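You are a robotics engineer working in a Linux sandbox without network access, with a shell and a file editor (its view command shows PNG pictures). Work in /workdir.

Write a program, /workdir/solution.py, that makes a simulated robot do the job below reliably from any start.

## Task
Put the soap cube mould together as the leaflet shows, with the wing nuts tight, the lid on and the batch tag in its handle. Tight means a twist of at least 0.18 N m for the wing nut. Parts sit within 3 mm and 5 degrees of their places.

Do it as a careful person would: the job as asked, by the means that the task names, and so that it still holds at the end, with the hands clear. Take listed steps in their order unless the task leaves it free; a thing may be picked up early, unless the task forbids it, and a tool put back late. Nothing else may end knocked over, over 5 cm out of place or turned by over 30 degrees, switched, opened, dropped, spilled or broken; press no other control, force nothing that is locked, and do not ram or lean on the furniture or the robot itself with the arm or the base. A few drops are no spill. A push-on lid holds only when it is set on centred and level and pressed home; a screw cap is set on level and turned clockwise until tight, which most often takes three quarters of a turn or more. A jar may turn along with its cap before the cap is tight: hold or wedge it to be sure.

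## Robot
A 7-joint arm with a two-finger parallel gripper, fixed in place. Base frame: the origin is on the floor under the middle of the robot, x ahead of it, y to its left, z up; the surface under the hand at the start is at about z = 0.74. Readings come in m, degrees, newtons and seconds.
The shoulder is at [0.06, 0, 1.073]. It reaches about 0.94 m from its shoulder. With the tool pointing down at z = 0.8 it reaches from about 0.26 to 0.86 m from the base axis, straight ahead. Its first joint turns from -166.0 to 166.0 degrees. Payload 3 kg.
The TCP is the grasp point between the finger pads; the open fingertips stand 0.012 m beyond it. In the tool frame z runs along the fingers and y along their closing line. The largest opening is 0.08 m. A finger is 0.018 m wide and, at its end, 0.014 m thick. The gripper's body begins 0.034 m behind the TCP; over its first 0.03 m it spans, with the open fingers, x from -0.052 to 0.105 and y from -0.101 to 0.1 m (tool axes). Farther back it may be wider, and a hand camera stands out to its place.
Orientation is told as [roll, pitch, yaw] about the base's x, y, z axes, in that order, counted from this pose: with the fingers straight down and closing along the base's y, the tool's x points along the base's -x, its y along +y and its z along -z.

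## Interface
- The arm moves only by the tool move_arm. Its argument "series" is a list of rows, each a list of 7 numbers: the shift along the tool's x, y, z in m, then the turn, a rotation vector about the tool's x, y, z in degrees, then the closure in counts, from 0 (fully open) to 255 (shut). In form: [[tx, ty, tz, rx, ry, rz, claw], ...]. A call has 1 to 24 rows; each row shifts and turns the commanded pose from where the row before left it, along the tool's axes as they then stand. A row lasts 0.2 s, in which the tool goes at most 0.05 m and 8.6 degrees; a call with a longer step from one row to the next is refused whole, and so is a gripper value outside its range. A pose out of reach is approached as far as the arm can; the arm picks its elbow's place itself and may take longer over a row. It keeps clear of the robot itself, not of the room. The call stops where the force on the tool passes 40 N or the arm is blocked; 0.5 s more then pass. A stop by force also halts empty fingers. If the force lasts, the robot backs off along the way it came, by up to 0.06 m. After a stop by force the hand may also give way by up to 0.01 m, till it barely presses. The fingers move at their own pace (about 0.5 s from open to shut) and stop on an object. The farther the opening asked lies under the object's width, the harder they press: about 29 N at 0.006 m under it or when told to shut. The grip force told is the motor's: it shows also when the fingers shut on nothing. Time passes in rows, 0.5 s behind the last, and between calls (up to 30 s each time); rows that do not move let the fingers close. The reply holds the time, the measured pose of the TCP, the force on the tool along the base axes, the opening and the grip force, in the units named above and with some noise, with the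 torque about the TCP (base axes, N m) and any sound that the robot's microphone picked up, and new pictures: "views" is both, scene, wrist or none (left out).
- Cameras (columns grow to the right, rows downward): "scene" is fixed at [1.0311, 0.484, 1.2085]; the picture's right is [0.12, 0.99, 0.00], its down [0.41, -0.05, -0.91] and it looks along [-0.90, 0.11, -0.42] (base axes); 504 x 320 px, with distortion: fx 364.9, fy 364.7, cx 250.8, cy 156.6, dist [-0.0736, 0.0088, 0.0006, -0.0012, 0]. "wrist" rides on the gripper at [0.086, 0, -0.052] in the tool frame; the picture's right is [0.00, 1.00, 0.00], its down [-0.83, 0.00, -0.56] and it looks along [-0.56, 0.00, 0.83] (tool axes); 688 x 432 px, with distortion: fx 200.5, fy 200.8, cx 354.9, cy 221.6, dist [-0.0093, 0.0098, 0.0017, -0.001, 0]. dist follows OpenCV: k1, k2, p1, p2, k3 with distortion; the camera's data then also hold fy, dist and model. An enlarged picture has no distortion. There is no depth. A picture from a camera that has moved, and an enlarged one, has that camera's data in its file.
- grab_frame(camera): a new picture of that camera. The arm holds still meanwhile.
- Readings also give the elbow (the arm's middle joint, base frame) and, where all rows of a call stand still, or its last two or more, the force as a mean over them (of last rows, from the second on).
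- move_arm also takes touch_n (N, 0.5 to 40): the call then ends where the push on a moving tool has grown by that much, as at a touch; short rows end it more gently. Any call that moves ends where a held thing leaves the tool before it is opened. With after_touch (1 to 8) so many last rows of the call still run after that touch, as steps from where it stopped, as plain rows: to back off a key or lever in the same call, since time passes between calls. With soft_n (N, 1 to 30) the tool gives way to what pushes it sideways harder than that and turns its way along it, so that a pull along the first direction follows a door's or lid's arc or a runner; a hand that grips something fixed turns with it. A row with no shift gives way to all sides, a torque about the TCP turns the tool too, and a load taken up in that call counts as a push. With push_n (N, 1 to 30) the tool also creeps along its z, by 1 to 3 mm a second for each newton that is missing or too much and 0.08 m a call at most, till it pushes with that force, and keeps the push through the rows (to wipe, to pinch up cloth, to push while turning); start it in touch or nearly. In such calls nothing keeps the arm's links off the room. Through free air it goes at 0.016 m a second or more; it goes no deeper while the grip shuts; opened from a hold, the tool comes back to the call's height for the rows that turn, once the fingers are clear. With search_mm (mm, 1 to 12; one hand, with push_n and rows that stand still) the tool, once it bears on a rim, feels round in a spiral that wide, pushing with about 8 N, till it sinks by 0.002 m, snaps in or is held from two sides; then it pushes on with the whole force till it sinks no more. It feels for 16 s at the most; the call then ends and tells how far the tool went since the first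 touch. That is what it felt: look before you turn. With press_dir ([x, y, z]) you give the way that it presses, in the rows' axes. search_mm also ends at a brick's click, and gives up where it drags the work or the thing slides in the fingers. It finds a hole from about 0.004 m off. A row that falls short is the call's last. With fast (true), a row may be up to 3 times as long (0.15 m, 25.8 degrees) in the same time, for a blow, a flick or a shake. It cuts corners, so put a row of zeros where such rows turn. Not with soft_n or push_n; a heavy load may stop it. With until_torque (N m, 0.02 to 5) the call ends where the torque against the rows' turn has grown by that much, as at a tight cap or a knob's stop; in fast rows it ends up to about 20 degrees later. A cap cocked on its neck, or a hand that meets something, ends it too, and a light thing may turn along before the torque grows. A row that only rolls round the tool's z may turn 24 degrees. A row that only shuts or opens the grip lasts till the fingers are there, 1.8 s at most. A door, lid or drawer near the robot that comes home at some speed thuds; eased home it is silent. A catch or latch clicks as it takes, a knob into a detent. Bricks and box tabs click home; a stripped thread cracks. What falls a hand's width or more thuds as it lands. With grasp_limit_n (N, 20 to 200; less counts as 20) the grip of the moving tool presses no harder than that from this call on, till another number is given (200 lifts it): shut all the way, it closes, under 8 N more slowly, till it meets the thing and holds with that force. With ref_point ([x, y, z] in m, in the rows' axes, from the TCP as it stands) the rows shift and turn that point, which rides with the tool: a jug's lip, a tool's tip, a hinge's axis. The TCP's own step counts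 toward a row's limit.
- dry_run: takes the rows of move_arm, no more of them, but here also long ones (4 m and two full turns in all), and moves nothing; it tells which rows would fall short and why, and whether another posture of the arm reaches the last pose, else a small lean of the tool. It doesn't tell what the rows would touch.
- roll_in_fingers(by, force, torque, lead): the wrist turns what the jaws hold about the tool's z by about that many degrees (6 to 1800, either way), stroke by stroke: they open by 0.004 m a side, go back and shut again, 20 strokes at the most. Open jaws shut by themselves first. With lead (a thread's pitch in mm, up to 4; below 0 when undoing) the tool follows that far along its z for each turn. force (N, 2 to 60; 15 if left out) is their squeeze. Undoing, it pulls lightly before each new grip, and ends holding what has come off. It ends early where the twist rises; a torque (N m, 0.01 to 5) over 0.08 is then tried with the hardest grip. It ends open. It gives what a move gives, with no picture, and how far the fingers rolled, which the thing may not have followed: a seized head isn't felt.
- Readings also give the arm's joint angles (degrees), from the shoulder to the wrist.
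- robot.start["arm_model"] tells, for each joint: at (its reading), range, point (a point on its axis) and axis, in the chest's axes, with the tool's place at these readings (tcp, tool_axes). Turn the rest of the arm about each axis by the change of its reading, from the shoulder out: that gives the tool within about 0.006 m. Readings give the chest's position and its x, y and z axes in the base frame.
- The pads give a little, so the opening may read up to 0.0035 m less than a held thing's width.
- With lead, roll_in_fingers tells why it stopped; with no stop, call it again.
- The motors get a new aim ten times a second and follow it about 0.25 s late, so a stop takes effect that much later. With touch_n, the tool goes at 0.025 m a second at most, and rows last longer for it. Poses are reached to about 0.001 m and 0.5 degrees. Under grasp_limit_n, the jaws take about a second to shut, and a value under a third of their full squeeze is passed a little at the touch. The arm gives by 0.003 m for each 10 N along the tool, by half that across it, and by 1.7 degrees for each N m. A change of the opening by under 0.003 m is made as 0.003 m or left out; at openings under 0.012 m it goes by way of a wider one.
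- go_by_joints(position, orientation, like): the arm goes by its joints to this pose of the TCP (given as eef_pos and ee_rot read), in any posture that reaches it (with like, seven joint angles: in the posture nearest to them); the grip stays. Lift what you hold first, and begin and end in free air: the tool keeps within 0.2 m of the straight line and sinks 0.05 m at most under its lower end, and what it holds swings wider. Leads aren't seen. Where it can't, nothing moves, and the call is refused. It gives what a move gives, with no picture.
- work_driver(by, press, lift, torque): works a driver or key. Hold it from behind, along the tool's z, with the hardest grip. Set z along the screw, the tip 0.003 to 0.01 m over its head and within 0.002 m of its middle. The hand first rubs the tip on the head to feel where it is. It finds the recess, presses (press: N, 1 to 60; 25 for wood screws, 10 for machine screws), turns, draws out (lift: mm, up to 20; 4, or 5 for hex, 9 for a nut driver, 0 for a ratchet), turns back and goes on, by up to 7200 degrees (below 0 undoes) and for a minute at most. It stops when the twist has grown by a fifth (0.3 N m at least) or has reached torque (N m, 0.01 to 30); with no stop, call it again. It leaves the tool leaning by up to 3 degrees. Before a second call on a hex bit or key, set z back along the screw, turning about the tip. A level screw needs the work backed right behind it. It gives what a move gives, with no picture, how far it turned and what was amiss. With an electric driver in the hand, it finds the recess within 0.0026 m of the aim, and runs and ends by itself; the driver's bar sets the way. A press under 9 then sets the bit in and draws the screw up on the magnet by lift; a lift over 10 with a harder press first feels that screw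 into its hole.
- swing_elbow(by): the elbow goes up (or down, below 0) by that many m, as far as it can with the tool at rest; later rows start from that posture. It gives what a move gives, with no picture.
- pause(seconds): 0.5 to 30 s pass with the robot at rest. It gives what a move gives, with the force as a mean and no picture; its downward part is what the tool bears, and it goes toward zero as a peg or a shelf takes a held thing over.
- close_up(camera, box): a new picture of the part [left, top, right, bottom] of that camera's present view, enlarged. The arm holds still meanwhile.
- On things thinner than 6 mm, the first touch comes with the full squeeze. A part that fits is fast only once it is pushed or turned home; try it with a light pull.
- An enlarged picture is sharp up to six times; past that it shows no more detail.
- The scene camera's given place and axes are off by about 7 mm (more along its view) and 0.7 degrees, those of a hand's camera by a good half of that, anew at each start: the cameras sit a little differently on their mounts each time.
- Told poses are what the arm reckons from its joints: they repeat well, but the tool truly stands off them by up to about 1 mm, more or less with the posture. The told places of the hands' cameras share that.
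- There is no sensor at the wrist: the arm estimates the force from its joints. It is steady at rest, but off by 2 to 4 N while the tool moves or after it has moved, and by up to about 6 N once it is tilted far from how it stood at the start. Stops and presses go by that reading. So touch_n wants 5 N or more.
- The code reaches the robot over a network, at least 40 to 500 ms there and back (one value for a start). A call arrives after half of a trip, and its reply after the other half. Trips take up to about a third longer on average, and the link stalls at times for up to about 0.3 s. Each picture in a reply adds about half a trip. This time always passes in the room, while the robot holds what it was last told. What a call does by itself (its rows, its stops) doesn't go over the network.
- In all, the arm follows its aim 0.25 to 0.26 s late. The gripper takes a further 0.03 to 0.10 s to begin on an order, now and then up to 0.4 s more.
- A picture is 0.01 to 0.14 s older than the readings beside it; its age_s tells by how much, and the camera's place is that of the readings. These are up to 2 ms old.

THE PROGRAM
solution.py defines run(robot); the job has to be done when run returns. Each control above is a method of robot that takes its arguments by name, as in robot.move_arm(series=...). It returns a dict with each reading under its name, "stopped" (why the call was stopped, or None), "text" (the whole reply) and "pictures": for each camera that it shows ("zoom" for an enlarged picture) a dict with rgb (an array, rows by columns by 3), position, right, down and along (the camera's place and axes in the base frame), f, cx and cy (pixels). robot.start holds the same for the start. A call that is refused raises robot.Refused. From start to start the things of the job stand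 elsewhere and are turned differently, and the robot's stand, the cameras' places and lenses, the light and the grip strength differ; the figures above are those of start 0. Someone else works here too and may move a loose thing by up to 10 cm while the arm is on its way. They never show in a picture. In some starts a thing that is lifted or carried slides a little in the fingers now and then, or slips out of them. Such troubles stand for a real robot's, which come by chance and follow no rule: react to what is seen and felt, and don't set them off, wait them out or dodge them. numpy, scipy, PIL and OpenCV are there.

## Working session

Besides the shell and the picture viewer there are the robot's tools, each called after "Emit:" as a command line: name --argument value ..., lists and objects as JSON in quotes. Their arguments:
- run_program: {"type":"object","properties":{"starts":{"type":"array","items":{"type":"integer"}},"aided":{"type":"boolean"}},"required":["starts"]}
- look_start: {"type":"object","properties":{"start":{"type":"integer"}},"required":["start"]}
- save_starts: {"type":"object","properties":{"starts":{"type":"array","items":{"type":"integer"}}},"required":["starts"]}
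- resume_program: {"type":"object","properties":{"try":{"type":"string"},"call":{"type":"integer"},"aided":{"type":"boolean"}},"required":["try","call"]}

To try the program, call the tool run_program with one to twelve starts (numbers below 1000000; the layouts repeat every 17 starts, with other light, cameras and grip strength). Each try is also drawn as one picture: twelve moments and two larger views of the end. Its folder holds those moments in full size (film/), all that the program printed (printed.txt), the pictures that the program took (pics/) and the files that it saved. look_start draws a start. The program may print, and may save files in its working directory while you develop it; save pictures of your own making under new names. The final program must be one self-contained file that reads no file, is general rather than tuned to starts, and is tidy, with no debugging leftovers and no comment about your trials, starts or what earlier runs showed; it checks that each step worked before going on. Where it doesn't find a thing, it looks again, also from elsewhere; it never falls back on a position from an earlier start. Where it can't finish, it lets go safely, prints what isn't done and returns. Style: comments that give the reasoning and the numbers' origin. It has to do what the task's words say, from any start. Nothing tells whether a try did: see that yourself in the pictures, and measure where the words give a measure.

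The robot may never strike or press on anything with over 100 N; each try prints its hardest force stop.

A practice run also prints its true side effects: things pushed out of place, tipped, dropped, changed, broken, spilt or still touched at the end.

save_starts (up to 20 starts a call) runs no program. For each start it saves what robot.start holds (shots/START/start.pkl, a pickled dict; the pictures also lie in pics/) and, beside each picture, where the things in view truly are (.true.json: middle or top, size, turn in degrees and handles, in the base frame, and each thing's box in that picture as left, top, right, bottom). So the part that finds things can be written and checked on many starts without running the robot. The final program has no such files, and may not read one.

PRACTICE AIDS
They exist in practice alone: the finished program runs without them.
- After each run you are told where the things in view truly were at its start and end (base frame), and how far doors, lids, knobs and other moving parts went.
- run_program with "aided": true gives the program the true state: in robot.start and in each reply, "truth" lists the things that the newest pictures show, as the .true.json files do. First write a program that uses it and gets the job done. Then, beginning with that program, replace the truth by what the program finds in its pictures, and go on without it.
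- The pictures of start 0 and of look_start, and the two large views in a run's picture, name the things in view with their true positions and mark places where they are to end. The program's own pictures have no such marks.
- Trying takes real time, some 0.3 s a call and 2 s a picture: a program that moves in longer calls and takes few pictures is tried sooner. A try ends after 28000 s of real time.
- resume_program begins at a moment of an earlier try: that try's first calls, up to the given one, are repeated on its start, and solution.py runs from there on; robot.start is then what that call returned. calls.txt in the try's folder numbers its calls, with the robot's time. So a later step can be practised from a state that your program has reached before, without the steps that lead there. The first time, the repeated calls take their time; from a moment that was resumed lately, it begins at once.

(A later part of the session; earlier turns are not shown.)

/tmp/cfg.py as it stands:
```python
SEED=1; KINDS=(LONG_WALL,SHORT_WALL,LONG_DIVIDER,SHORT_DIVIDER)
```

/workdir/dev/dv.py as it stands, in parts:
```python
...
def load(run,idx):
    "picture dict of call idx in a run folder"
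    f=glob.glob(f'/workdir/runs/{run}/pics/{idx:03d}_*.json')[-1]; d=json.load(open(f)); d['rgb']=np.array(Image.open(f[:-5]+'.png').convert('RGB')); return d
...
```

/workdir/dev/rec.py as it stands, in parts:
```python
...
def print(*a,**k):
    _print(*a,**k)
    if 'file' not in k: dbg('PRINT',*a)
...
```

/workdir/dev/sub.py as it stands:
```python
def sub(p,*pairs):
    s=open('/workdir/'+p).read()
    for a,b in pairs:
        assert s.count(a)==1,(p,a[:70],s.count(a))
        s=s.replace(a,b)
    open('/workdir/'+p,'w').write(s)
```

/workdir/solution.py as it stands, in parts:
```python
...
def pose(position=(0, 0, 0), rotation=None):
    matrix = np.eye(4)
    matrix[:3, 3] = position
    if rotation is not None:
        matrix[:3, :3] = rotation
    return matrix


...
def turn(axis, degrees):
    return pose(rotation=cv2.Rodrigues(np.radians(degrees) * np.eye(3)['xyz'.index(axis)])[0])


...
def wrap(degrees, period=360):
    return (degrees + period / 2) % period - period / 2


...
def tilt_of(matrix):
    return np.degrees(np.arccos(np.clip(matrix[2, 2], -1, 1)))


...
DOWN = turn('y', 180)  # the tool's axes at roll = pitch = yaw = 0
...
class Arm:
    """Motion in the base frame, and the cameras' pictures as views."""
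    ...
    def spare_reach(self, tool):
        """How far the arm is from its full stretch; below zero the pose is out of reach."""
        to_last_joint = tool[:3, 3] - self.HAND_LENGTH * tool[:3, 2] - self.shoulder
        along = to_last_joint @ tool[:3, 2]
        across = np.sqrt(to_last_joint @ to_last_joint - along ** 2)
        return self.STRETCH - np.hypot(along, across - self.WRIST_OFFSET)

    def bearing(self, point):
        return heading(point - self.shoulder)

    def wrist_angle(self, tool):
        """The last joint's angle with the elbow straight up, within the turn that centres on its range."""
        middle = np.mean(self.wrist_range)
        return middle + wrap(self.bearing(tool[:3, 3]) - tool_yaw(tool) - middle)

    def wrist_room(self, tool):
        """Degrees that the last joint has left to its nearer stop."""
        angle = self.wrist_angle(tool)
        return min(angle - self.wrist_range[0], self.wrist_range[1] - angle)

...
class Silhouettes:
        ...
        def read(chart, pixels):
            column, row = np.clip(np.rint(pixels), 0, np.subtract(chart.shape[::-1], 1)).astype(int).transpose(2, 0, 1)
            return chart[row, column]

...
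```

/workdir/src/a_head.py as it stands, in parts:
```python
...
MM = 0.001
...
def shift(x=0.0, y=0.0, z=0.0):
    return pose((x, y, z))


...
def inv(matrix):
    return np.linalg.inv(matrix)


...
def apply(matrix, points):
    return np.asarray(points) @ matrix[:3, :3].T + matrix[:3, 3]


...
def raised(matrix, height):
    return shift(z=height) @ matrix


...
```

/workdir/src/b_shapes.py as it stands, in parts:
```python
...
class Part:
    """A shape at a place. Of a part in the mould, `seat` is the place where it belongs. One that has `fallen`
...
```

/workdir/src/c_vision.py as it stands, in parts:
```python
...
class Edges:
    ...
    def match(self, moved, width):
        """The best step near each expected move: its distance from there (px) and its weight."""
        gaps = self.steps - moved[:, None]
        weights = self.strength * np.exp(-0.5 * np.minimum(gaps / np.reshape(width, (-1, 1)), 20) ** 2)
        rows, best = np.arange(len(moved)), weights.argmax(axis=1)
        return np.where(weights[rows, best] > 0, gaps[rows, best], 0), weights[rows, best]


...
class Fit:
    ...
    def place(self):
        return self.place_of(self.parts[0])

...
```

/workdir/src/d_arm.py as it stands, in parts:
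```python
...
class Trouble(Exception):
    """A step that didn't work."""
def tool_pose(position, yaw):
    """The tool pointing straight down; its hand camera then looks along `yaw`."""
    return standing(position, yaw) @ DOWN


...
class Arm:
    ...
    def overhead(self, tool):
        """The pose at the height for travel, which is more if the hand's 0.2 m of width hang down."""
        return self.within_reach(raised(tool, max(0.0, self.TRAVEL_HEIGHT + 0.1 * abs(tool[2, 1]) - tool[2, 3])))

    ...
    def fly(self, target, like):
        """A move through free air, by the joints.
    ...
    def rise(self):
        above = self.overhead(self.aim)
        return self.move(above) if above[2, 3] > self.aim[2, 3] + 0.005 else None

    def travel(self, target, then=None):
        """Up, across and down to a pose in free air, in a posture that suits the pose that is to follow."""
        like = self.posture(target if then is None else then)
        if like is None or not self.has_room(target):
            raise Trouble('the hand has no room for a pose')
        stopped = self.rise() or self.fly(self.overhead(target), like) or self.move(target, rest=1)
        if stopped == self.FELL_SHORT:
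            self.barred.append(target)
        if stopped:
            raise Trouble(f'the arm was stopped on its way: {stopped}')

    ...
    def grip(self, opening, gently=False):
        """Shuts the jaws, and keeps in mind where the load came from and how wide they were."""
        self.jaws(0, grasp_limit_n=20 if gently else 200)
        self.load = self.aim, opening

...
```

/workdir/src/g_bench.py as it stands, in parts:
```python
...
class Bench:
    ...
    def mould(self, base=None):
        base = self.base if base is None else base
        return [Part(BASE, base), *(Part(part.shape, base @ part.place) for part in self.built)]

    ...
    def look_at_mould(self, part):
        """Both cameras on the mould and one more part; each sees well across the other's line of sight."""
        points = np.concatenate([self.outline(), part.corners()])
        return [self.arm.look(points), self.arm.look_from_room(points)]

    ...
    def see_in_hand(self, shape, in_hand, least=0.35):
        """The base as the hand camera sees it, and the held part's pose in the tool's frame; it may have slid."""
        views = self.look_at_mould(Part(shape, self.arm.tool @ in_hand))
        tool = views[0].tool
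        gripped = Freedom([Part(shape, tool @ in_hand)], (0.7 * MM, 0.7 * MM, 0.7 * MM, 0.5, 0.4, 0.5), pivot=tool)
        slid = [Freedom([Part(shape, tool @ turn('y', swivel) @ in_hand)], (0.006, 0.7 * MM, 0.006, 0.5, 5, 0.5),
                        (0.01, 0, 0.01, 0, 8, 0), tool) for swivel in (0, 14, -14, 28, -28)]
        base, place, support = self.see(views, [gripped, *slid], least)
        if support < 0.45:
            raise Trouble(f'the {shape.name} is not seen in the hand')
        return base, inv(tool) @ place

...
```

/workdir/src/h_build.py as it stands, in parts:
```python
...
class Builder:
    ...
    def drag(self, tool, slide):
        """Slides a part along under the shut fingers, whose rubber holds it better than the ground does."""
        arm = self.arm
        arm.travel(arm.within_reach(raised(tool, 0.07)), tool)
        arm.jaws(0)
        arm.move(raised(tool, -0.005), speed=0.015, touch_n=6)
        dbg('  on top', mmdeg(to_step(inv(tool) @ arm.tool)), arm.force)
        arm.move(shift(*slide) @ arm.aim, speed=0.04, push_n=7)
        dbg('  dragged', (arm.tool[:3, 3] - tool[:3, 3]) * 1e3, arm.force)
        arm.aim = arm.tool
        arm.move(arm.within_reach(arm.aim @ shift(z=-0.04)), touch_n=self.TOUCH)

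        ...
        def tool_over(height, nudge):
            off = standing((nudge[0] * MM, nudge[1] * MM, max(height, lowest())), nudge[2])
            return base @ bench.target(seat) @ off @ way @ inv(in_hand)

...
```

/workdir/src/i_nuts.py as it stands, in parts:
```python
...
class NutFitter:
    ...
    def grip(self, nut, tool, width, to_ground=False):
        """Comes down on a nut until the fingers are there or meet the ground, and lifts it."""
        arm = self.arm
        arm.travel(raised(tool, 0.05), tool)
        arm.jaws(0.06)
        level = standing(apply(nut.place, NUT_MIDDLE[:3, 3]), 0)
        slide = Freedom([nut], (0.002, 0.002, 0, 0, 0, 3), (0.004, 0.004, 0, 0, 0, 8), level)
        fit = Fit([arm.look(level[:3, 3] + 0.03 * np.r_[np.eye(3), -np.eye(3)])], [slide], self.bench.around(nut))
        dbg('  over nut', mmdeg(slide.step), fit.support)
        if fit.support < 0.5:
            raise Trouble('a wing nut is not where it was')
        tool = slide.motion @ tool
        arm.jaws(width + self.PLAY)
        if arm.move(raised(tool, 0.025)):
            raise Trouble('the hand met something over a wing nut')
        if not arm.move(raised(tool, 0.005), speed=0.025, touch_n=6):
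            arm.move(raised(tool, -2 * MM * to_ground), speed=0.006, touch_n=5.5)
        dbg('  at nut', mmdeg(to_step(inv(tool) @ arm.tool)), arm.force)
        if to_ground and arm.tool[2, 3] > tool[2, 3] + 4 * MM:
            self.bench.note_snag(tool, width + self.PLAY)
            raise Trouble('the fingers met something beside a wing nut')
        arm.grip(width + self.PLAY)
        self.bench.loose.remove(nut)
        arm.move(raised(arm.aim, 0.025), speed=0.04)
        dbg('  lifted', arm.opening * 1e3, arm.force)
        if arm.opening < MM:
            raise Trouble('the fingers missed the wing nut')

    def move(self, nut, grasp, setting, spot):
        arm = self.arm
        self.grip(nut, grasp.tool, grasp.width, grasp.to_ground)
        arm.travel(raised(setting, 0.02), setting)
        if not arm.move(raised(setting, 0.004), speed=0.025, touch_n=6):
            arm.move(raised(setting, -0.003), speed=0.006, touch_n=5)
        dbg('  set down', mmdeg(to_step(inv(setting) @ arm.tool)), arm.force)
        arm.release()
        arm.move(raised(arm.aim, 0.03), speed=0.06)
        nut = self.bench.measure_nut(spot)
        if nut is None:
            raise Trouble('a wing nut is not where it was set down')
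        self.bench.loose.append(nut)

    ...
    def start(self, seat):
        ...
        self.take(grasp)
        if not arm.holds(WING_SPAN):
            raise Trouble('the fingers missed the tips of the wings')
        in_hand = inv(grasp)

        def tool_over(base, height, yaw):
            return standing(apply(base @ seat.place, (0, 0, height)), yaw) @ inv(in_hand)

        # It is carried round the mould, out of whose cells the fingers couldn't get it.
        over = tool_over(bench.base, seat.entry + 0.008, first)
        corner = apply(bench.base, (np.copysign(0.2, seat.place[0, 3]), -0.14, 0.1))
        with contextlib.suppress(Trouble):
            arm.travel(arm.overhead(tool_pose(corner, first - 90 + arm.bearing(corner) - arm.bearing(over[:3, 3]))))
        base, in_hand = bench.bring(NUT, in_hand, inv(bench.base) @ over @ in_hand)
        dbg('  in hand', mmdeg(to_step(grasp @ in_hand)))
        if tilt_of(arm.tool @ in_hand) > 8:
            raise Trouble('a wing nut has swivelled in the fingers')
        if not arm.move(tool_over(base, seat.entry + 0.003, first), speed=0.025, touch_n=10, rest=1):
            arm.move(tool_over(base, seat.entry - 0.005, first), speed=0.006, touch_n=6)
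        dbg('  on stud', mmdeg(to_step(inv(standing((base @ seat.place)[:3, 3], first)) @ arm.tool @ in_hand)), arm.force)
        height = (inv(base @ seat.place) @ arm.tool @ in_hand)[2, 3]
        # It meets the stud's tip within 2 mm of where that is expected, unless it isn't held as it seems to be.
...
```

```bash
cd /workdir && grep -n "NUTS\b\|STUD\|BASE_\|^BASE" src/b_shapes.py src/f_plan.py | head -30; grep -n "nut" runs/065_start143/dbg.txt | sed -n 1,60p | cut -c1-170
```

```text
src/b_shapes.py:84:STUD_X, STUD_Y, STUD_TOP = 124.7, 70.0, 68.5
src/b_shapes.py:86:WALL_HEIGHT, BAR_HEIGHT, BASE_HEIGHT, LINER = 50.0, 10.0, 20.0, 0.7
src/b_shapes.py:136:    for x in (-STUD_X, STUD_X):
src/b_shapes.py:168:    for x in (-STUD_Y, STUD_Y):
src/b_shapes.py:175:    shape = Shape('base', (290, 180, STUD_TOP))
src/b_shapes.py:178:    for x, y in itertools.product((-STUD_X, STUD_X), (-STUD_Y, STUD_Y)):
src/b_shapes.py:179:        shape.rod(x, y, (0, STUD_TOP - 1), (4, 4))
src/b_shapes.py:180:        shape.ring((x, y, STUD_TOP), 3, 8)
src/b_shapes.py:221:BASE = draw_base()
src/f_plan.py:29:    *(Seat(LONG_WALL, (0, side * STUD_Y, 0), 90 - 90 * side, BASE, STUD_TOP) for side in (1, -1)),
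src/f_plan.py:33:BARS = [Seat(BAR, (side * STUD_X, 0, WALL_HEIGHT), 90, BASE, STUD_TOP, True) for side in (1, -1)]
src/f_plan.py:34:NUTS = [Seat(NUT, (i * STUD_X, j * STUD_Y, WALL_HEIGHT + BAR_HEIGHT), 0, BASE, STUD_TOP)
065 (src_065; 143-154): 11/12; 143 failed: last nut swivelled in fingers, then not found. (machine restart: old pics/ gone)
5:[38|152] survey 5 views, missing ['wing nut']
181:[401|292]   nut [598.25 557.46 740.75] tilt 0.48 xtilt -0.44 yaw -102.63 low 740.68 0.8
182:[409|316]   nut [433.6  485.08 748.97] tilt 0.48 xtilt 0.35 yaw 33.15 low 748.9 0.81
183:[417|340]   nut [285.35 490.36 749.25] tilt 0.12 xtilt -0.09 yaw 54.98 low 749.23 0.83
184:[425|364]   nut [381.89 543.41 749.6 ] tilt 0.79 xtilt -0.69 yaw -108.11 low 749.49 0.84
186:[425|364] ===== nut [0.12 0.07] pitch 8.0 yaws 220.97 106.97 t 733.7
187:[430|365]   over nut [-0.05 -0.08  0.   -0.   -0.   -0.23] 0.79
188:[434|365]   at nut [ 0.36 -0.5  -0.11 -0.11  0.1  -0.05] [1.  0.4 2. ]
196:[456|391]   nut [271.98 789.21 836.57] tilt 0.52 xtilt -0.52 yaw -73.02 low 836.5 0.86
201:[525|415]   nut [271.96 788.6  829.55] tilt 0.35 xtilt 0.09 yaw 45.63 low 829.5 0.84
202:[525|415] ===== nut [-0.12 -0.07] pitch 0.0 yaws 353.73 89.73 t 979.6
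203:[529|416]   over nut [ 0.25 -0.45  0.    0.    0.   -0.47] 0.77
204:[533|416]   at nut [-0.14 -0.16  0.45 -0.1  -0.    0.  ] [ 1.8 -0.6  2.1]
221:[549|435] PRINT a wing nut has swivelled in the fingers; looking again
223:[561|466]   nut [  8.59 649.64 852.48] tilt 115.02 xtilt -59.95 yaw 141.75 low 831.56 0.42
226:[583|493]   nut [433.36 484.84 749.22] tilt 0.51 xtilt 0.06 yaw 33.2 low 749.14 0.84
227:[591|517]   nut [381.85 543.25 749.84] tilt 0.5 xtilt -0.33 yaw -108.01 low 749.77 0.82
228:[599|541]   nut [324.62 836.96 752.75] tilt 119.16 xtilt 19.52 yaw -15.42 low 737.7 0.43
229:[599|541] survey 5 views, missing ['wing nut']
232:[625|568]   nut [433.28 484.8  749.58] tilt 0.47 xtilt 0.14 yaw 33.01 low 749.52 0.86
233:[633|592]   nut [382.   543.47 749.48] tilt 0.56 xtilt 0.54 yaw 72.12 low 749.4 0.79
234:[633|592] survey 11 views, missing ['wing nut']
235:[633|592] ===== nut [-0.12 -0.07] pitch 0.0 yaws 353.77 89.77 t 1241.7
236:[638|593]   over nut [ 0.02 -0.16  0.    0.    0.   -0.66] 0.76
237:[642|593]   at nut [-0.02 -0.3  -0.02 -0.1  -0.1   0.06] [ 1.1 -0.2  0.2]
245:[665|619]   nut [ 15.89 661.59 835.85] tilt 1.04 xtilt -1.0 yaw 87.98 low 835.7 0.81
250:[725|643]   nut [ 16.04 661.28 829.82] tilt 0.53 xtilt 0.47 yaw -4.72 low 829.74 0.84
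251:[725|643] ===== nut [-0.12  0.07] pitch 0.0 yaws 352.61 88.61 t 1471.5
252:[725|643]   right nut 16.28 tilt 0.14 leans 0 0 swing 0 [290.19 509.03 748.89]
253:[729|644]   over nut [ 0.47 -0.31  0.    0.    0.    0.92] 0.83
254:[733|644]   at nut [ 0.15 -0.15 -0.18  0.   -0.2   0.03] [ 2.8 -0.7 -0.3]
258:[750|668]   nut [290.58 509.16 749.12] tilt 0.11 xtilt 0.08 yaw -147.47 low 749.11 0.83
259:[755|669]   over nut [ 0.09 -0.06  0.    0.    0.    0.05] 0.8
260:[759|669]   at nut [-0.28  0.26 -0.48  0.   -0.3   0.07] [2.6 0.1 1.2]
268:[782|695]   nut [ 23.42 801.78 836.09] tilt 0.49 xtilt 0.29 yaw 88.58 low 836.02 0.86
273:[842|719]   nut [ 24.07 802.66 829.48] tilt 0.84 xtilt 0.82 yaw -8.01 low 829.35 0.87
276:[864|746]   nut [328.62 837.74 750.8 ] tilt 120.23 xtilt -7.44 yaw 1.78 low 738.16 0.35
277:[864|746] survey 5 views, missing ['wing nut']
280:[883|749] survey 11 views, missing ['wing nut']
281:[883|749] ===== nut [ 0.12 -0.07] pitch 0.0 yaws 332.42 68.42 t 1845.9
282:[883|749] PRINT no wing nut was found; looking again
284:[892|780]   nut [269.71 639.8  856.62] tilt 117.22 xtilt 57.84 yaw -147.74 low 835.35 0.45
287:[914|807]   nut [323.42 835.61 754.53] tilt 119.79 xtilt 22.68 yaw -17.83 low 738.58 0.44
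288:[914|807] survey 5 views, missing ['wing nut']
291:[933|810] survey 11 views, missing ['wing nut']
292:[933|810] ===== nut [ 0.12 -0.07] pitch 0.0 yaws 332.4 68.4 t 1943.0
293:[933|810] PRINT no wing nut was found; looking again
295:[942|841]   nut [269.91 640.67 856.84] tilt 117.51 xtilt 46.99 yaw -127.32 low 836.83 0.44
298:[964|868]   nut [317.56 834.21 757.67] tilt 114.94 xtilt -36.39 yaw 16.42 low 740.12 0.43
299:[964|868] survey 5 views, missing ['wing nut']
302:[983|871] survey 11 views, missing ['wing nut']
303:[983|871] ===== nut [ 0.12 -0.07] pitch 0.0 yaws 332.42 68.42 t 2043.4
304:[983|871] PRINT no wing nut was found; looking again
306:[992|902]   nut [269.57 639.93 856.81] tilt 117.24 xtilt 57.67 yaw -147.06 low 835.56 0.46
309:[1014|929]   nut [317.85 834.3  757.34] tilt 114.95 xtilt -34.59 yaw 15.13 low 740.14 0.43
310:[1022|953]   nut [-19.04 849.87 758.38] tilt 113.48 xtilt 13.51 yaw -8.87 low 746.27 0.46
311:[1022|953] survey 5 views, missing ['wing nut']
314:[1041|956] survey 11 views, missing ['wing nut']
315:[1041|956] ===== nut [ 0.12 -0.07] pitch 0.0 yaws 332.41 68.41 t 2168.3
316:[1041|956] PRINT no wing nut was found; looking again
```

```bash
cd /workdir && cat dev/rec.py dev/ev2.py dev/resume.py dev/build.py dev/rep.py; ls dev
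```

```text
# ---- development recorder (not part of the final program)
import pickle as _pk, traceback as _tb, time as _tm
class Recorder:
    def __init__(s,robot):
        s.r=robot; s.Refused=robot.Refused; s.start=robot.start; s.log=[('start',{},s._strip(robot.start))]; s.n=0; s.fits=[]
    def _strip(s,rep):
        d=dict(rep); d['pictures']={k:{a:b for a,b in p.items() if a!='rgb'} for k,p in rep.get('pictures',{}).items()}; return d
    def __getattr__(s,name):
        def f(**k):
            try: rep=getattr(s.r,name)(**k)
            except s.r.Refused as e:
                s.log.append((name,k,{'refused':str(e)})); raise
            for p in rep.get('pictures',{}).values(): p['ordinal']=s.n; s.n+=1
            s.log.append((name,k,s._strip(rep))); return rep
        return f
    def save(s): _pk.dump(s.log,open('rec.pkl','wb')); _pk.dump(s.fits,open('fits.pkl','wb'))
_REC=None
def dbg(*a):
    np.set_printoptions(precision=2,suppress=True,linewidth=200)
    if a and a[0] is _QUIET: return
    with open('dbg.txt','a') as f: print(f'[{len(_REC.log)-1}|{len(_REC.fits)-1}]',*[round(float(x),2) if isinstance(x,(float,np.floating)) else x for x in a],file=f)
_print=print
def print(*a,**k):
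    _print(*a,**k)
    if 'file' not in k: dbg('PRINT',*a)
def mmdeg(step): return np.array(step)*[1e3,1e3,1e3,1,1,1]
_ar=Arm._read
def _r(self,reply):
    self.force,self.torque,self.joints,self.reply=np.array(reply['wrist_force']),np.array(reply['wrist_torque']),np.array(reply['joint angles']),reply
    return _ar(self,reply)
Arm._read=_r
_vi=View.__init__
def _v(self,picture,camera,tool=None,opening=0.): _vi(self,picture,camera,tool,opening); self.ordinal=picture.get('ordinal'); self._o=opening; self._t=tool
View.__init__=_v
_fi=Fit.__init__
def _f(self,views,freedoms,others=()):
    _fi(self,views,freedoms,others)
    nm=lambda L:[(t.shape.name,t.place.copy()) for t in L]
    _REC.fits.append(dict(parts=nm(self.parts),views=[(v.ordinal,v.camera.copy(),v._t,v._o) for v in views],others=nm(others),support=self.support,call=len(_REC.log)-1,
        freedoms=[([self.parts.index(p) for p in f.parts],f.spread,f.search,f.pivot,None if f.view is None else views.index(f.view),f.step) for f in freedoms]))
Fit.__init__=_f
_inner=run
def run(robot):
    global _REC
    _REC=Recorder(robot); t0=_tm.time()
    try: _inner(_REC)
    except Exception: print(_tb.format_exc()[-700:])
    finally: _REC.save(); print('real s',round(_tm.time()-t0),'cpu',round(_tm.process_time()))
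def save_state(arm,bench,todo):
    _STATES[len(_REC.log)-1]=_pk.dumps(dict(mount=arm.mount,room=arm.room_camera,base=bench.base,white=bench.white,built=[(p.shape.name,p.place,p.seat) for p in bench.built],loose=[(p.shape.name,p.place) for p in bench.loose],fallen=[p.fallen for p in bench.loose],fixtures=[(p.shape.name,p.shape.size,p.place) for p in bench.fixtures],left=len(todo),claw=arm.claw))
    _pk.dump(_STATES,open('states.pkl','wb')); return _QUIET
_STATES={}; _QUIET=object()
"ev2.py RUN a b"
import pickle,sys,glob,numpy as np,re
np.set_printoptions(precision=3,suppress=True,linewidth=200)
L=pickle.load(open(glob.glob('/workdir/runs/'+sys.argv[1]+'*')[0]+'/rec.pkl','rb'))
for i in range(int(sys.argv[2]),int(sys.argv[3])+1):
    n,k,r=L[i]
    if n=='close_up': continue
    x=[l for l in r.get('text','').split('\n') if re.match('out of|heard|stopped',l)]
    print(i,n[:4],len(k.get('series',[])) or (np.round(k.get('position',0),3),np.round(k.get('orientation',0)),np.round(k.get('like',0))) if 'refused' in r or 'series' in k else '',np.array(r.get('eef_pos',0)),r.get('ee_rot'),np.round(r.get('joint angles',0)),r.get('refused',''),*[y[:150] for y in x])
"""resume.py RUN CALL [extra.py] : builds a solution that goes on from a saved state (CALL must be a key of states.pkl; without CALL lists them)"""
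import sys,glob,pickle,subprocess
d=sorted(glob.glob(f'/workdir/runs/{sys.argv[1]}*'))[0]; S=pickle.load(open(d+'/states.pkl','rb'))
if len(sys.argv)<3: print({k:pickle.loads(v)['left'] for k,v in S.items()}); sys.exit()
pickle.dump(pickle.load(open(d+'/rec.pkl','rb'))[0][2],open('/tmp/st.pkl','wb'))
F=pickle.loads(S[int(sys.argv[2])]).get('fixtures')
if F is None:
    exec(open('/workdir/dev/dv.py').read()); arm,bench,L=restore(sys.argv[1],min(S)); add_fixtures(sys.argv[1],arm,bench,L); F=[(p.shape.name,p.shape.size,p.place) for p in bench.fixtures]
pickle.dump(F,open('/tmp/fx.pkl','wb'))
subprocess.run(['python3','/workdir/dev/build.py','start=/tmp/st.pkl',f'state={d}/states.pkl:{sys.argv[2]}','fixtures=/tmp/fx.pkl','/workdir/dev/x_boot.py',*sys.argv[3:]])
"""build.py [extra.py] [--embed name=file.pkl] : dev build (with recorder); build.py --final : clean build"""
import sys,glob,re,base64,zlib,pickle
src=''.join(open(f).read() for f in sorted(glob.glob('/workdir/src/*.py')))
if '--final' in sys.argv:
    out=[l for l in src.split('\n') if not l.strip().startswith('dbg(')]
    src='\n'.join(out).rstrip('\n')+'\n'
else:
    src+='\nimport base64 as _b64, zlib as _zl\nEMB={}\n'
    for f in sys.argv[1:]:
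        if '=' in f:
            n,p=f.split('=')
            if ':' in p: p,k=p.split(':'); raw=pickle.load(open(p,'rb'))[int(k)]
            else: raw=open(p,'rb').read()
            src+=f"EMB[{n!r}]=_zl.decompress(_b64.b64decode({base64.b64encode(zlib.compress(raw)).decode()!r}))\n"
        else: src+='\n'+open(f).read()
    src+=open('/workdir/dev/rec.py').read()
compile(src,'solution.py','exec'); open('/workdir/solution.py','w').write(src)
"rep.py RUNPREFIX: short report on each try of a batch"
import sys,glob,re
for d in sorted(glob.glob(f'/workdir/runs/{sys.argv[1]}*'),key=lambda d:int(d.split('start')[-1])):
    T=open(d+'/dbg.txt').read().split('\n'); s=int(d.split('start')[-1]); steps=[]
    for l in T:
        if '=====' in l: steps.append([''.join(w[0] for w in l.split('=====')[1].split('grasp')[0].split('[')[0].split()),0])
        elif '  down ' in l: steps[-1][1]+=1
    print(s,f'L{s%17}',' '.join(f'{a}{b or ""}' for a,b in steps))
    for l in T:
        if 'PRINT' in l or 'Error' in l or ('stopped:' in l and not re.search('changed by as much|torque grew',l)): print('    ',l[:150])
build.py
cfg.py
dims.py
dv.py
ev.py
ev2.py
fl.py
lib0.py
lint.py
log.py
m0.npy
meas.py
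p_fallen.py
reach.py
rec.py
rep.py
resume.py
s011.pkl
sf.py
show.py
spots.pkl
sub.py
t1.py
t10.py
t11.py
t12.py
t13.py
t14.py
t15.py
t16.py
t17.py
t18.py
t19.py
t2.py
t20.py
t21.py
t22.py
t23.py
t24.py
t25.py
t26.py
t27.py
t28.py
t3.py
t30.py
t31.py
t32.py
t33.py
t34.py
t35.py
t36.py
t37.py
t38.py
t39.py
t4.py
t40.py
t41.py
t42.py
t43.py
t44.py
t45.py
t46.py
t47.py
t48.py
t49.py
t5.py
t50.py
t51.py
t52.py
t53.py
t54.py
t55.py
t6.py
t60.py
t61.py
t62.py
t63.py
t64.py
t65.py
t66.py
t67.py
t68.py
t69.py
t7.py
t70.py
t71.py
t72.py
t73.py
t74.py
t75.py
t76.py
t77.py
t8.py
t9.py
x_aided.py
x_boot.py
x_coll.py
x_data.py
x_drift.py
x_drop.py
x_fly.py
x_inject.py
x_mast.py
x_n.py
x_prec.py
x_side.py
x_survey.py
x_t.py
x_t1.py
x_topple.py
x_twist.py
x_wall.py
```

```bash
cd /workdir && sed -n 202,222p runs/065_start143/dbg.txt | cut -c1-200; python3 - <<'E'
import pickle,numpy as np,re
np.set_printoptions(precision=3,suppress=True,linewidth=200)
L=pickle.load(open('runs/065_start143/rec.pkl','rb'))
for i in range(533,553):
    n,k,r=L[i]
    if n=='close_up': continue
    x=[l for l in r.get('text','').split('\n') if re.match('out of|heard|stopped',l)]
    print(i,n[:4],len(k.get('series',[])),np.array(r.get('eef_pos',0)),r.get('ee_rot'),r.get('gripper_width'),r.get('t'),*[y[:120] for y in x])
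print(L[540][2]['text'][:900])
E
cat dev/x_inject.py dev/cfg.py
```

```text
[525|415] ===== nut [-0.12 -0.07] pitch 0.0 yaws 353.73 89.73 t 979.6
[529|416]   over nut [ 0.25 -0.45  0.    0.    0.   -0.47] 0.77
[533|416]   at nut [-0.14 -0.16  0.45 -0.1  -0.    0.  ] [ 1.8 -0.6  2.1]
[535|416]   lifted 31.8 [2.4 0.5 0.3]
[537|416]    stopped: the held thing left the tool; the commanded pose is now the measured o [-37.3   0.4   2.9] [ 0.1  -3.08  0.26] 0.0
[541|417]   mould [ 0.08  0.19 -0.01 -0.23  0.12 -0.42] 0.87 | part [-0.09 -0.03  0.01  0.   -0.01 -0.  ] 0.03 3
[541|418]   mould [ 0.08  0.19 -0.01 -0.22  0.11 -0.42] 0.87 | part [ 2.15 -0.12  0.83 -0.    0.82 -0.  ] 0.25 16
[541|419]   mould [ 0.08  0.19 -0.01 -0.22  0.11 -0.42] 0.87 | part [ 0.01  0.   -0.01  0.    0.    0.  ] 0.0 0
[541|420]   mould [ 0.07  0.19 -0.01 -0.22  0.11 -0.42] 0.87 | part [ 5.31 -0.15  0.46  0.01 -1.59  0.01] 0.32 15
[541|421]   mould [ 0.08  0.19 -0.01 -0.22  0.11 -0.42] 0.87 | part [-2.52  0.13 -2.35  0.02  0.46 -0.01] 0.25 7
[541|422]   mould [ 0.08  0.19 -0.01 -0.22  0.11 -0.42] 0.87 | part [ 2.59 -0.   -3.09 -0.02 -0.06 -0.01] 0.21 5
[545|429]   mould again [ 0.09 -0.8   0.54 -0.02 -0.01  0.08] [np.float64(0.85), np.float64(0.85), np.float64(0.22), np.float64(0.85), np.float64(0.3), np.float64(0.49), np.float64(0.16)]
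[549|430]   mould [-0.05  0.79  0.09 -0.19  0.1  -0.02] 0.87 | part [-0.23 -0.03  0.15  0.   -0.01 -0.  ] 0.03 2
[549|431]   mould [-0.08  0.79  0.11 -0.19  0.1  -0.02] 0.87 | part [ 4.02 -0.51  1.95  0.02 -2.28 -0.  ] 0.4 18
[549|432]   mould [-0.05  0.79  0.09 -0.19  0.09 -0.02] 0.87 | part [-2.13  0.03 -2.5   0.    0.04 -0.  ] 0.1 2
[549|433]   mould [-0.06  0.79  0.1  -0.19  0.09 -0.02] 0.87 | part [ 6.88 -0.23 -0.92 -0.01 -2.44  0.  ] 0.34 13
[549|434]   mould [-0.04  0.79  0.08 -0.19  0.09 -0.02] 0.87 | part [ 3.43  0.07 -6.22  0.01  0.7  -0.  ] 0.56 18
[549|435]   mould [-0.05  0.79  0.09 -0.19  0.09 -0.02] 0.87 | part [ 2.56 -0.   -3.53 -0.01 -0.4  -0.  ] 0.18 5
[549|435]   in hand [ 0.06 10.34  7.99 28.7   0.01  0.  ]
[549|435] PRINT a wing nut has swivelled in the fingers; looking again
[555|442]   mould again [-0.13 -1.14  0.63 -0.06 -0.03  0.02] [np.float64(0.86), np.float64(0.86), np.float64(0.3), np.float64(0.86), np.float64(0.22), np.float64(0.55), np.float64(0.27)]
533 move 5 [0.598 0.557 0.755] [0.1, 0.0, 166.9] 0.0419 1006.3
534 move 1 [0.599 0.557 0.755] [0.0, 0.0, 166.9] 0.0318 1007.5
535 move 4 [0.598 0.557 0.78 ] [0.1, 0.0, 166.9] 0.0318 1009.1
536 move 6 [0.599 0.557 0.95 ] [0.0, 0.0, 166.9] 0.0318 1011.4
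537 go_b 0 [0.101 0.677 0.959] [-1.0, -0.3, -120.8] 0.0 1013.4 heard: thud stopped: the held thing left the tool; the commanded pose is now the measured one
538 go_b 0 [0.016 0.66  0.95 ] [0.2, 0.0, -96.3] 0.0 1015.0
539 move 5 [0.017 0.661 0.86 ] [0.2, 0.0, -96.3] 0.0 1016.9
542 move 4 [0.017 0.66  0.95 ] [0.2, 0.0, -96.3] 0.0 1023.2
543 go_b 0 [0.136 0.684 1.085] [-0.1, 19.9, 87.1] 0.0 1028.2
544 move 2 [0.136 0.684 1.085] [-0.1, 19.9, 87.2] 0.0 1029.4
546 go_b 0 [0.017 0.661 0.95 ] [-0.1, -0.1, -96.7] 0.0 1038.5
547 move 5 [0.017 0.66  0.859] [-0.1, -0.1, -96.7] 0.0 1040.4
550 move 1 [0.017 0.66  0.859] [-0.1, -0.1, -96.7] 0.0424 1046.1
551 move 3 [0.017 0.66  0.884] [-0.1, -0.1, -96.7] 0.0424 1047.5
552 move 3 [0.017 0.66  0.949] [-0.1, -0.1, -96.7] 0.0424 1048.9
1.01 times; it has an f, cx and cy of its own
def drop_on_way(arm,target,f,speed=.2):
    arm.rise(); a=arm.aim; b=arm.overhead(target); d=b[:3,3]-a[:3,3]
    dy=np.clip(wrap(tool_yaw(b)-tool_yaw(a)),-arm.wrist_room(a)+10,arm.wrist_room(a)-10)
    P=lambda u: arm.within_reach(shift(*(a[:3,3]+u*d))@turn('z',u*dy)@pose(rotation=a[:3,:3]))
    n=int(max(3,np.linalg.norm(d)/(.2*speed),abs(dy)/7)); path=[P((k+1)/n) for k in range(n)]
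    steps=[to_step(inv(p)@q) for p,q in zip([a,*path],path)][:24]; k=int(f*len(steps))
    op=int(round(255*(1-(arm.opening+.02)/.08)))
    r=arm.call('move_arm',series=[[*map(float,s),arm.claw if i<k else op] for i,s in enumerate(steps)])
    arm.claw=op; arm._read(r); arm.aim=arm.tool; arm.load=None; dbg('INJECTED DROP',round(f,2))

def drop_rising(arm,h):
    a=arm.aim; n=max(1,int(round(h/.03))); path=[arm.within_reach(raised(a,.03*(k+1))) for k in range(min(n+1,6))]
    steps=[to_step(inv(p)@q) for p,q in zip([a,*path],path)]
    op=int(round(255*(1-(arm.opening+.012)/.08)))
    r=arm.call('move_arm',series=[[*map(float,s),arm.claw if i<n-1 else op] for i,s in enumerate(steps)])
    arm.claw=op; arm._read(r); arm.aim=arm.tool; arm.load=None; dbg('INJECTED DROP',n)
TRIES=5
def run(robot):
    arm=Arm(robot); bench=Bench(arm); todo=[*WALLS_AND_DIVIDERS,*BARS,NUTS[0],*LID_AND_TAG]
    rng=np.random.default_rng(int(abs(arm.tool[0,3])*1e4)+SEED)
    pending=[]
    for sh in KINDS:
        if sh is None: sh=(LONG_WALL,SHORT_WALL)[rng.integers(2)]
        pending.append(rng.choice([s for s in todo if s.shape is sh and s not in pending]))
    _bring=Bench.bring
    def bring(self,shape,in_hand,place):
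        if todo[0] in pending:
            pending.remove(todo[0]); load=arm.load; u=rng.random(); goal=bench.base@place@inv(in_hand)
            if u<.55 and shape is not NUT: drop_rising(arm,rng.uniform(.02,.16))
            elif u<.88: drop_on_way(arm,goal,rng.uniform(.05,.9))
            else:
                arm.travel(arm.within_reach(raised(goal,.02))); arm.jaws(arm.opening+.012); dbg('INJECTED DROP over seat')
            arm.jaws(0); arm.load=load; raise Trouble('injected '+shape.name)
        return _bring(self,shape,in_hand,place)
    Bench.bring=bring
    arm.unhook(); bench.find_base(); bench.calibrate(); bench.first_survey()
    while todo:
        try: work(arm,bench,todo)
        except Trouble as e:
            print('GAVE UP',todo[0].shape.name,e); let_go(arm); s=todo.pop(0); KIT[s.shape]-=1
            if s.shape in (LONG_WALL,SHORT_WALL,LID,BAR): break
    let_go(arm)
SEED=8
KINDS=(None,LONG_DIVIDER,LONG_DIVIDER,SHORT_DIVIDER,BAR,NUT,LID,TAG)
```

```bash
cd /workdir && cat > dev/t78.py <<'E'
"last joint's angle against the estimate, by the tool's tilt"
import pickle,glob,numpy as np,types
src=open('/workdir/solution.py').read(); G={}; exec(src,G); globals().update({k:v for k,v in G.items() if k!='print'})
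R=[]
for d in sorted(glob.glob('/workdir/runs/06[345]*')):
    L=pickle.load(open(d+'/rec.pkl','rb'))
    st=L[0][2]; st=dict(st)
    arm=Arm(types.SimpleNamespace(start=st))
    for n,k,r in L[1:]:
        if 'joint angles' not in r or n=='close_up': continue
        tool=pose(r['eef_pos'],Rotation.from_euler('xyz',r['ee_rot'],degrees=True).as_matrix())@DOWN
        t=tilt_of(tool@DOWN)
        if t<28 and tool[2,3]<0.83:
            out=turn('z',arm.bearing(tool[:3,3]))[:3,:3]
            side=np.degrees(np.arcsin(tool[:3,2]@out[:,1]))
            R.append((t,side,wrap(r['joint angles'][6]-arm.wrist_angle(tool)),r['joint angles'][2],arm.spare_reach(tool),arm.wrist_room(tool)))
R=np.array(R)
for lo,hi in((0,2),(2,8),(8,13),(13,18),(18,23),(23,28)):
    m=(R[:,0]>=lo)&(R[:,0]<hi)
    if m.any(): print(lo,hi,m.sum(),np.percentile(np.abs(R[m,2]),[50,90,99,100]).round(1),'min room',R[m,5].min().round(1))
m=R[:,0]>8
print(np.polyfit(R[m,1],R[m,2],1), np.corrcoef(R[m,1],R[m,2])[0,1])
print(R[m][np.argsort(R[m,5])[:12]].round(2))
E
python3 dev/t78.py; grep -n "fell short" -B3 -A1 runs/065_start144/dbg.txt | cut -c1-190 | head -30
```

```text
0 2 4873 [ 1.4  3.2 10.4 21.3] min room 9.1
2 8 448 [ 2.3 10.2 17.8 18. ] min room 14.8
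8 13 198 [ 7.4 18.6 27.  27.2] min room 21.4
13 18 119 [ 8.5 24.5 31.6 31.6] min room 29.4
18 23 120 [25.  60.3 68.5 68.9] min room 20.2
23 28 249 [ 35.9  95.2 102.9 107.9] min room 100.9
[-1.86687978 -3.7286967 ] -0.6344723104125503
[[18.1   2.42  0.88  6.3   0.2  20.22]
 [18.    2.38  0.6   6.4   0.2  20.3 ]
 [18.1   2.39  0.89  6.3   0.2  20.31]
 [11.    1.64  3.36  7.3   0.24 21.44]
 [11.    1.64  3.25  7.4   0.24 21.45]
 [11.    1.64  3.05  7.5   0.24 21.45]
 [20.1  -1.42  8.33 16.8   0.07 24.87]
 [20.1  -1.51  8.41 16.2   0.06 24.89]
 [20.1  -1.41  8.41 16.2   0.06 24.89]
 [20.1  -1.51  8.2  16.5   0.07 24.9 ]
 [20.   -1.4   8.39 16.2   0.06 24.91]
 [20.2  -1.35  7.93 16.8   0.07 25.37]]
282-[870|724]   nut [-113.36  566.26  758.54] tilt 95.66 xtilt 17.68 yaw -70.72 low 750.13 0.75
283-[870|724]   right nut 31.62 tilt 95.66 leans 20 50 swing 180 [-111.36  528.87  749.48]
284-[875|725]   over nut [-0.97 -0.29 -0.   -0.   -0.    0.38] 0.88
285:[877|725]    stopped: a row fell short [-0.9 -1.8  1.1] [0.05 0.14 0.15] 40.7
286-[877|725] PRINT the hand met something over a wing nut; looking again
--
293-[910|783] ===== nut [ 0.12 -0.07] pitch 0.0 yaws 335.44 71.44 t 1825.6
294-[910|783]   right nut 31.66 tilt 95.8 leans 20 50 swing 150 [-47.29 497.25 749.48]
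295-[915|784]   over nut [-0.85 -0.32 -0.   -0.   -0.    1.42] 0.88
296:[917|784]    stopped: a row fell short [-0.8 -0.6 -0.3] [0.07 0.03 0.08] 40.7
297-[917|784] PRINT the hand met something over a wing nut; looking again
--
304-[953|842] ===== nut [ 0.12 -0.07] pitch 0.0 yaws 335.44 71.44 t 1918.9
305-[953|842]   right nut 31.59 tilt 95.94 leans 20 50 swing 150 [-47.1  497.07 749.48]
306-[958|843]   over nut [-0.6  -0.34  0.   -0.   -0.    0.04] 0.89
307:[960|843]    stopped: a row fell short [ 1.  -1.  -0.5] [ 0.16  0.25 -0.05] 40.7
308-[960|843] PRINT the hand met something over a wing nut; looking again
```

```bash
cd /workdir && python3 - <<'E'
exec(open('/workdir/dev/sub.py').read())
sub('src/d_arm.py',
("""        stopped = self.rise() or self.fly(self.overhead(target), like) or self.move(target, rest=1)
        if stopped == self.FELL_SHORT:
""","""        self.check_way(target, self.rise() or self.fly(self.overhead(target), like) or self.move(target, rest=1))

    def check_way(self, target, stopped):
        \"\"\"In free air nothing should stop the arm. Later plans keep off a pose of which it has fallen short.\"\"\"
        if stopped == self.FELL_SHORT:
"""))
sub('src/i_nuts.py',
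("""        if arm.move(raised(tool, 0.025)):
            raise Trouble('the hand met something over a wing nut')
""","""        arm.check_way(tool, arm.move(raised(tool, 0.025)))
"""),
("""    def move(self, nut, grasp, setting, spot):
        arm = self.arm
        self.grip(nut, grasp.tool, grasp.width, grasp.to_ground)
""","""    def carry(self, goal):
        \"\"\"Takes the held nut to over a pose. It goes round the mould, out of whose cells the fingers couldn't get it.

        The lane keeps 55 mm off the base, and 35 more in front: a move by joints bulges by that along the mould.
        \"\"\"
        arm, base = self.arm, self.bench.base
        ends = apply(inv(base), np.array([arm.tool[:3, 3], goal[:3, 3]]))
        lane = np.clip(ends, (-0.2, -np.inf, -np.inf), (0.2, -0.18, np.inf))
        needed = (np.linalg.norm(lane - ends, axis=1) > 0.02) & (np.ptp(lane[:, 0]) > 0.03)
        for stop in [*(tool_pose(point, arm.bearing(point)) for point in apply(base, lane)[needed]), goal]:
            with contextlib.suppress(Trouble):
                arm.travel(arm.overhead(stop), stop)
            if arm.opening < MM:
                raise Trouble('a wing nut has slipped out of the fingers')

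    def move(self, nut, grasp, setting, spot):
        arm = self.arm
        self.grip(nut, grasp.tool, grasp.width, grasp.to_ground)
        self.carry(setting)
"""),
("""        # It is carried round the mould, out of whose cells the fingers couldn't get it.
        over = tool_over(bench.base, seat.entry + 0.008, first)
        corner = apply(bench.base, (np.copysign(0.2, seat.place[0, 3]), -0.14, 0.1))
        with contextlib.suppress(Trouble):
            arm.travel(arm.overhead(tool_pose(corner, first - 90 + arm.bearing(corner) - arm.bearing(over[:3, 3]))))
""","""        over = tool_over(bench.base, seat.entry + 0.008, first)
        self.carry(shift(*np.copysign(0.08, seat.place[0, 3]) * bench.base[:3, 0]) @ over)
"""))
sub('src/h_build.py',
("""        arm.move(shift(*slide) @ arm.aim, speed=0.04, push_n=7)
""","""        arm.move(*[arm.aim] * 5, shift(*slide) @ arm.aim, speed=0.04, push_n=7)  # the push takes a second to build up
"""))
sub('src/g_bench.py',
("""        views = self.look_at_mould(Part(shape, self.arm.tool @ in_hand))
""","""        if self.arm.opening < 0.5 * MM:
            raise Trouble(f'the {shape.name} has slipped out of the fingers')
        views = self.look_at_mould(Part(shape, self.arm.tool @ in_hand))
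"""))
E
grep -n "HOLDS = " -A16 src/f_plan.py; grep -h "lifted" runs/06[45]*/dbg.txt | awk '{print $3}' | sort -n | head -20 | tr '\n' ' '
```

```text
43:HOLDS = {LONG_WALL: Hold(20, 45, 30), SHORT_WALL: Hold(11.7, 46, 45), LONG_DIVIDER: Hold(3, 42, 80),
44-         SHORT_DIVIDER: Hold(3, 42, 40), LID: Hold(19, 30, 30), TAG: Hold(2.2, 48, 20),
45-         BAR: Hold(35.8, 6.8, 60, (0, 3.5, 7, 8.2, 9.5, 11), (0,))}
46-RACK_LEAN = 12  # the slots are 5.7 mm wide and 12 mm deep
47-
48-
49-class Grasp:
50-    """The tool on a part: `along` it from its middle, the camera at one end or the other, pitched about
51-    the closing line. For more reach it may come rolled over; the part then lines up with the pads.
52-    For more room under the hand it may grip `higher` than is usual."""
53-
54-    def __init__(self, hold, along, end, pitch, roll, higher):
55-        self.along, self.end, self.pitch, self.roll = along * MM, end, pitch, roll
56-        self.width, self.height = hold.width * MM, (hold.height + higher) * MM
57-        self.opening = self.width + 11 * MM
58-        self.awkwardness = (along / 40) ** 2 + (pitch / 9) ** 2 + (roll / 3) ** 2 + higher
59-        self.flat = hold.width > hold.height
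0.0 0.0 0.0 0.0 0.0 0.0 0.0 1.3 1.4 1.4 1.4 1.4 1.4 1.4 1.5 1.5 1.5 1.5 1.5 1.5 
```

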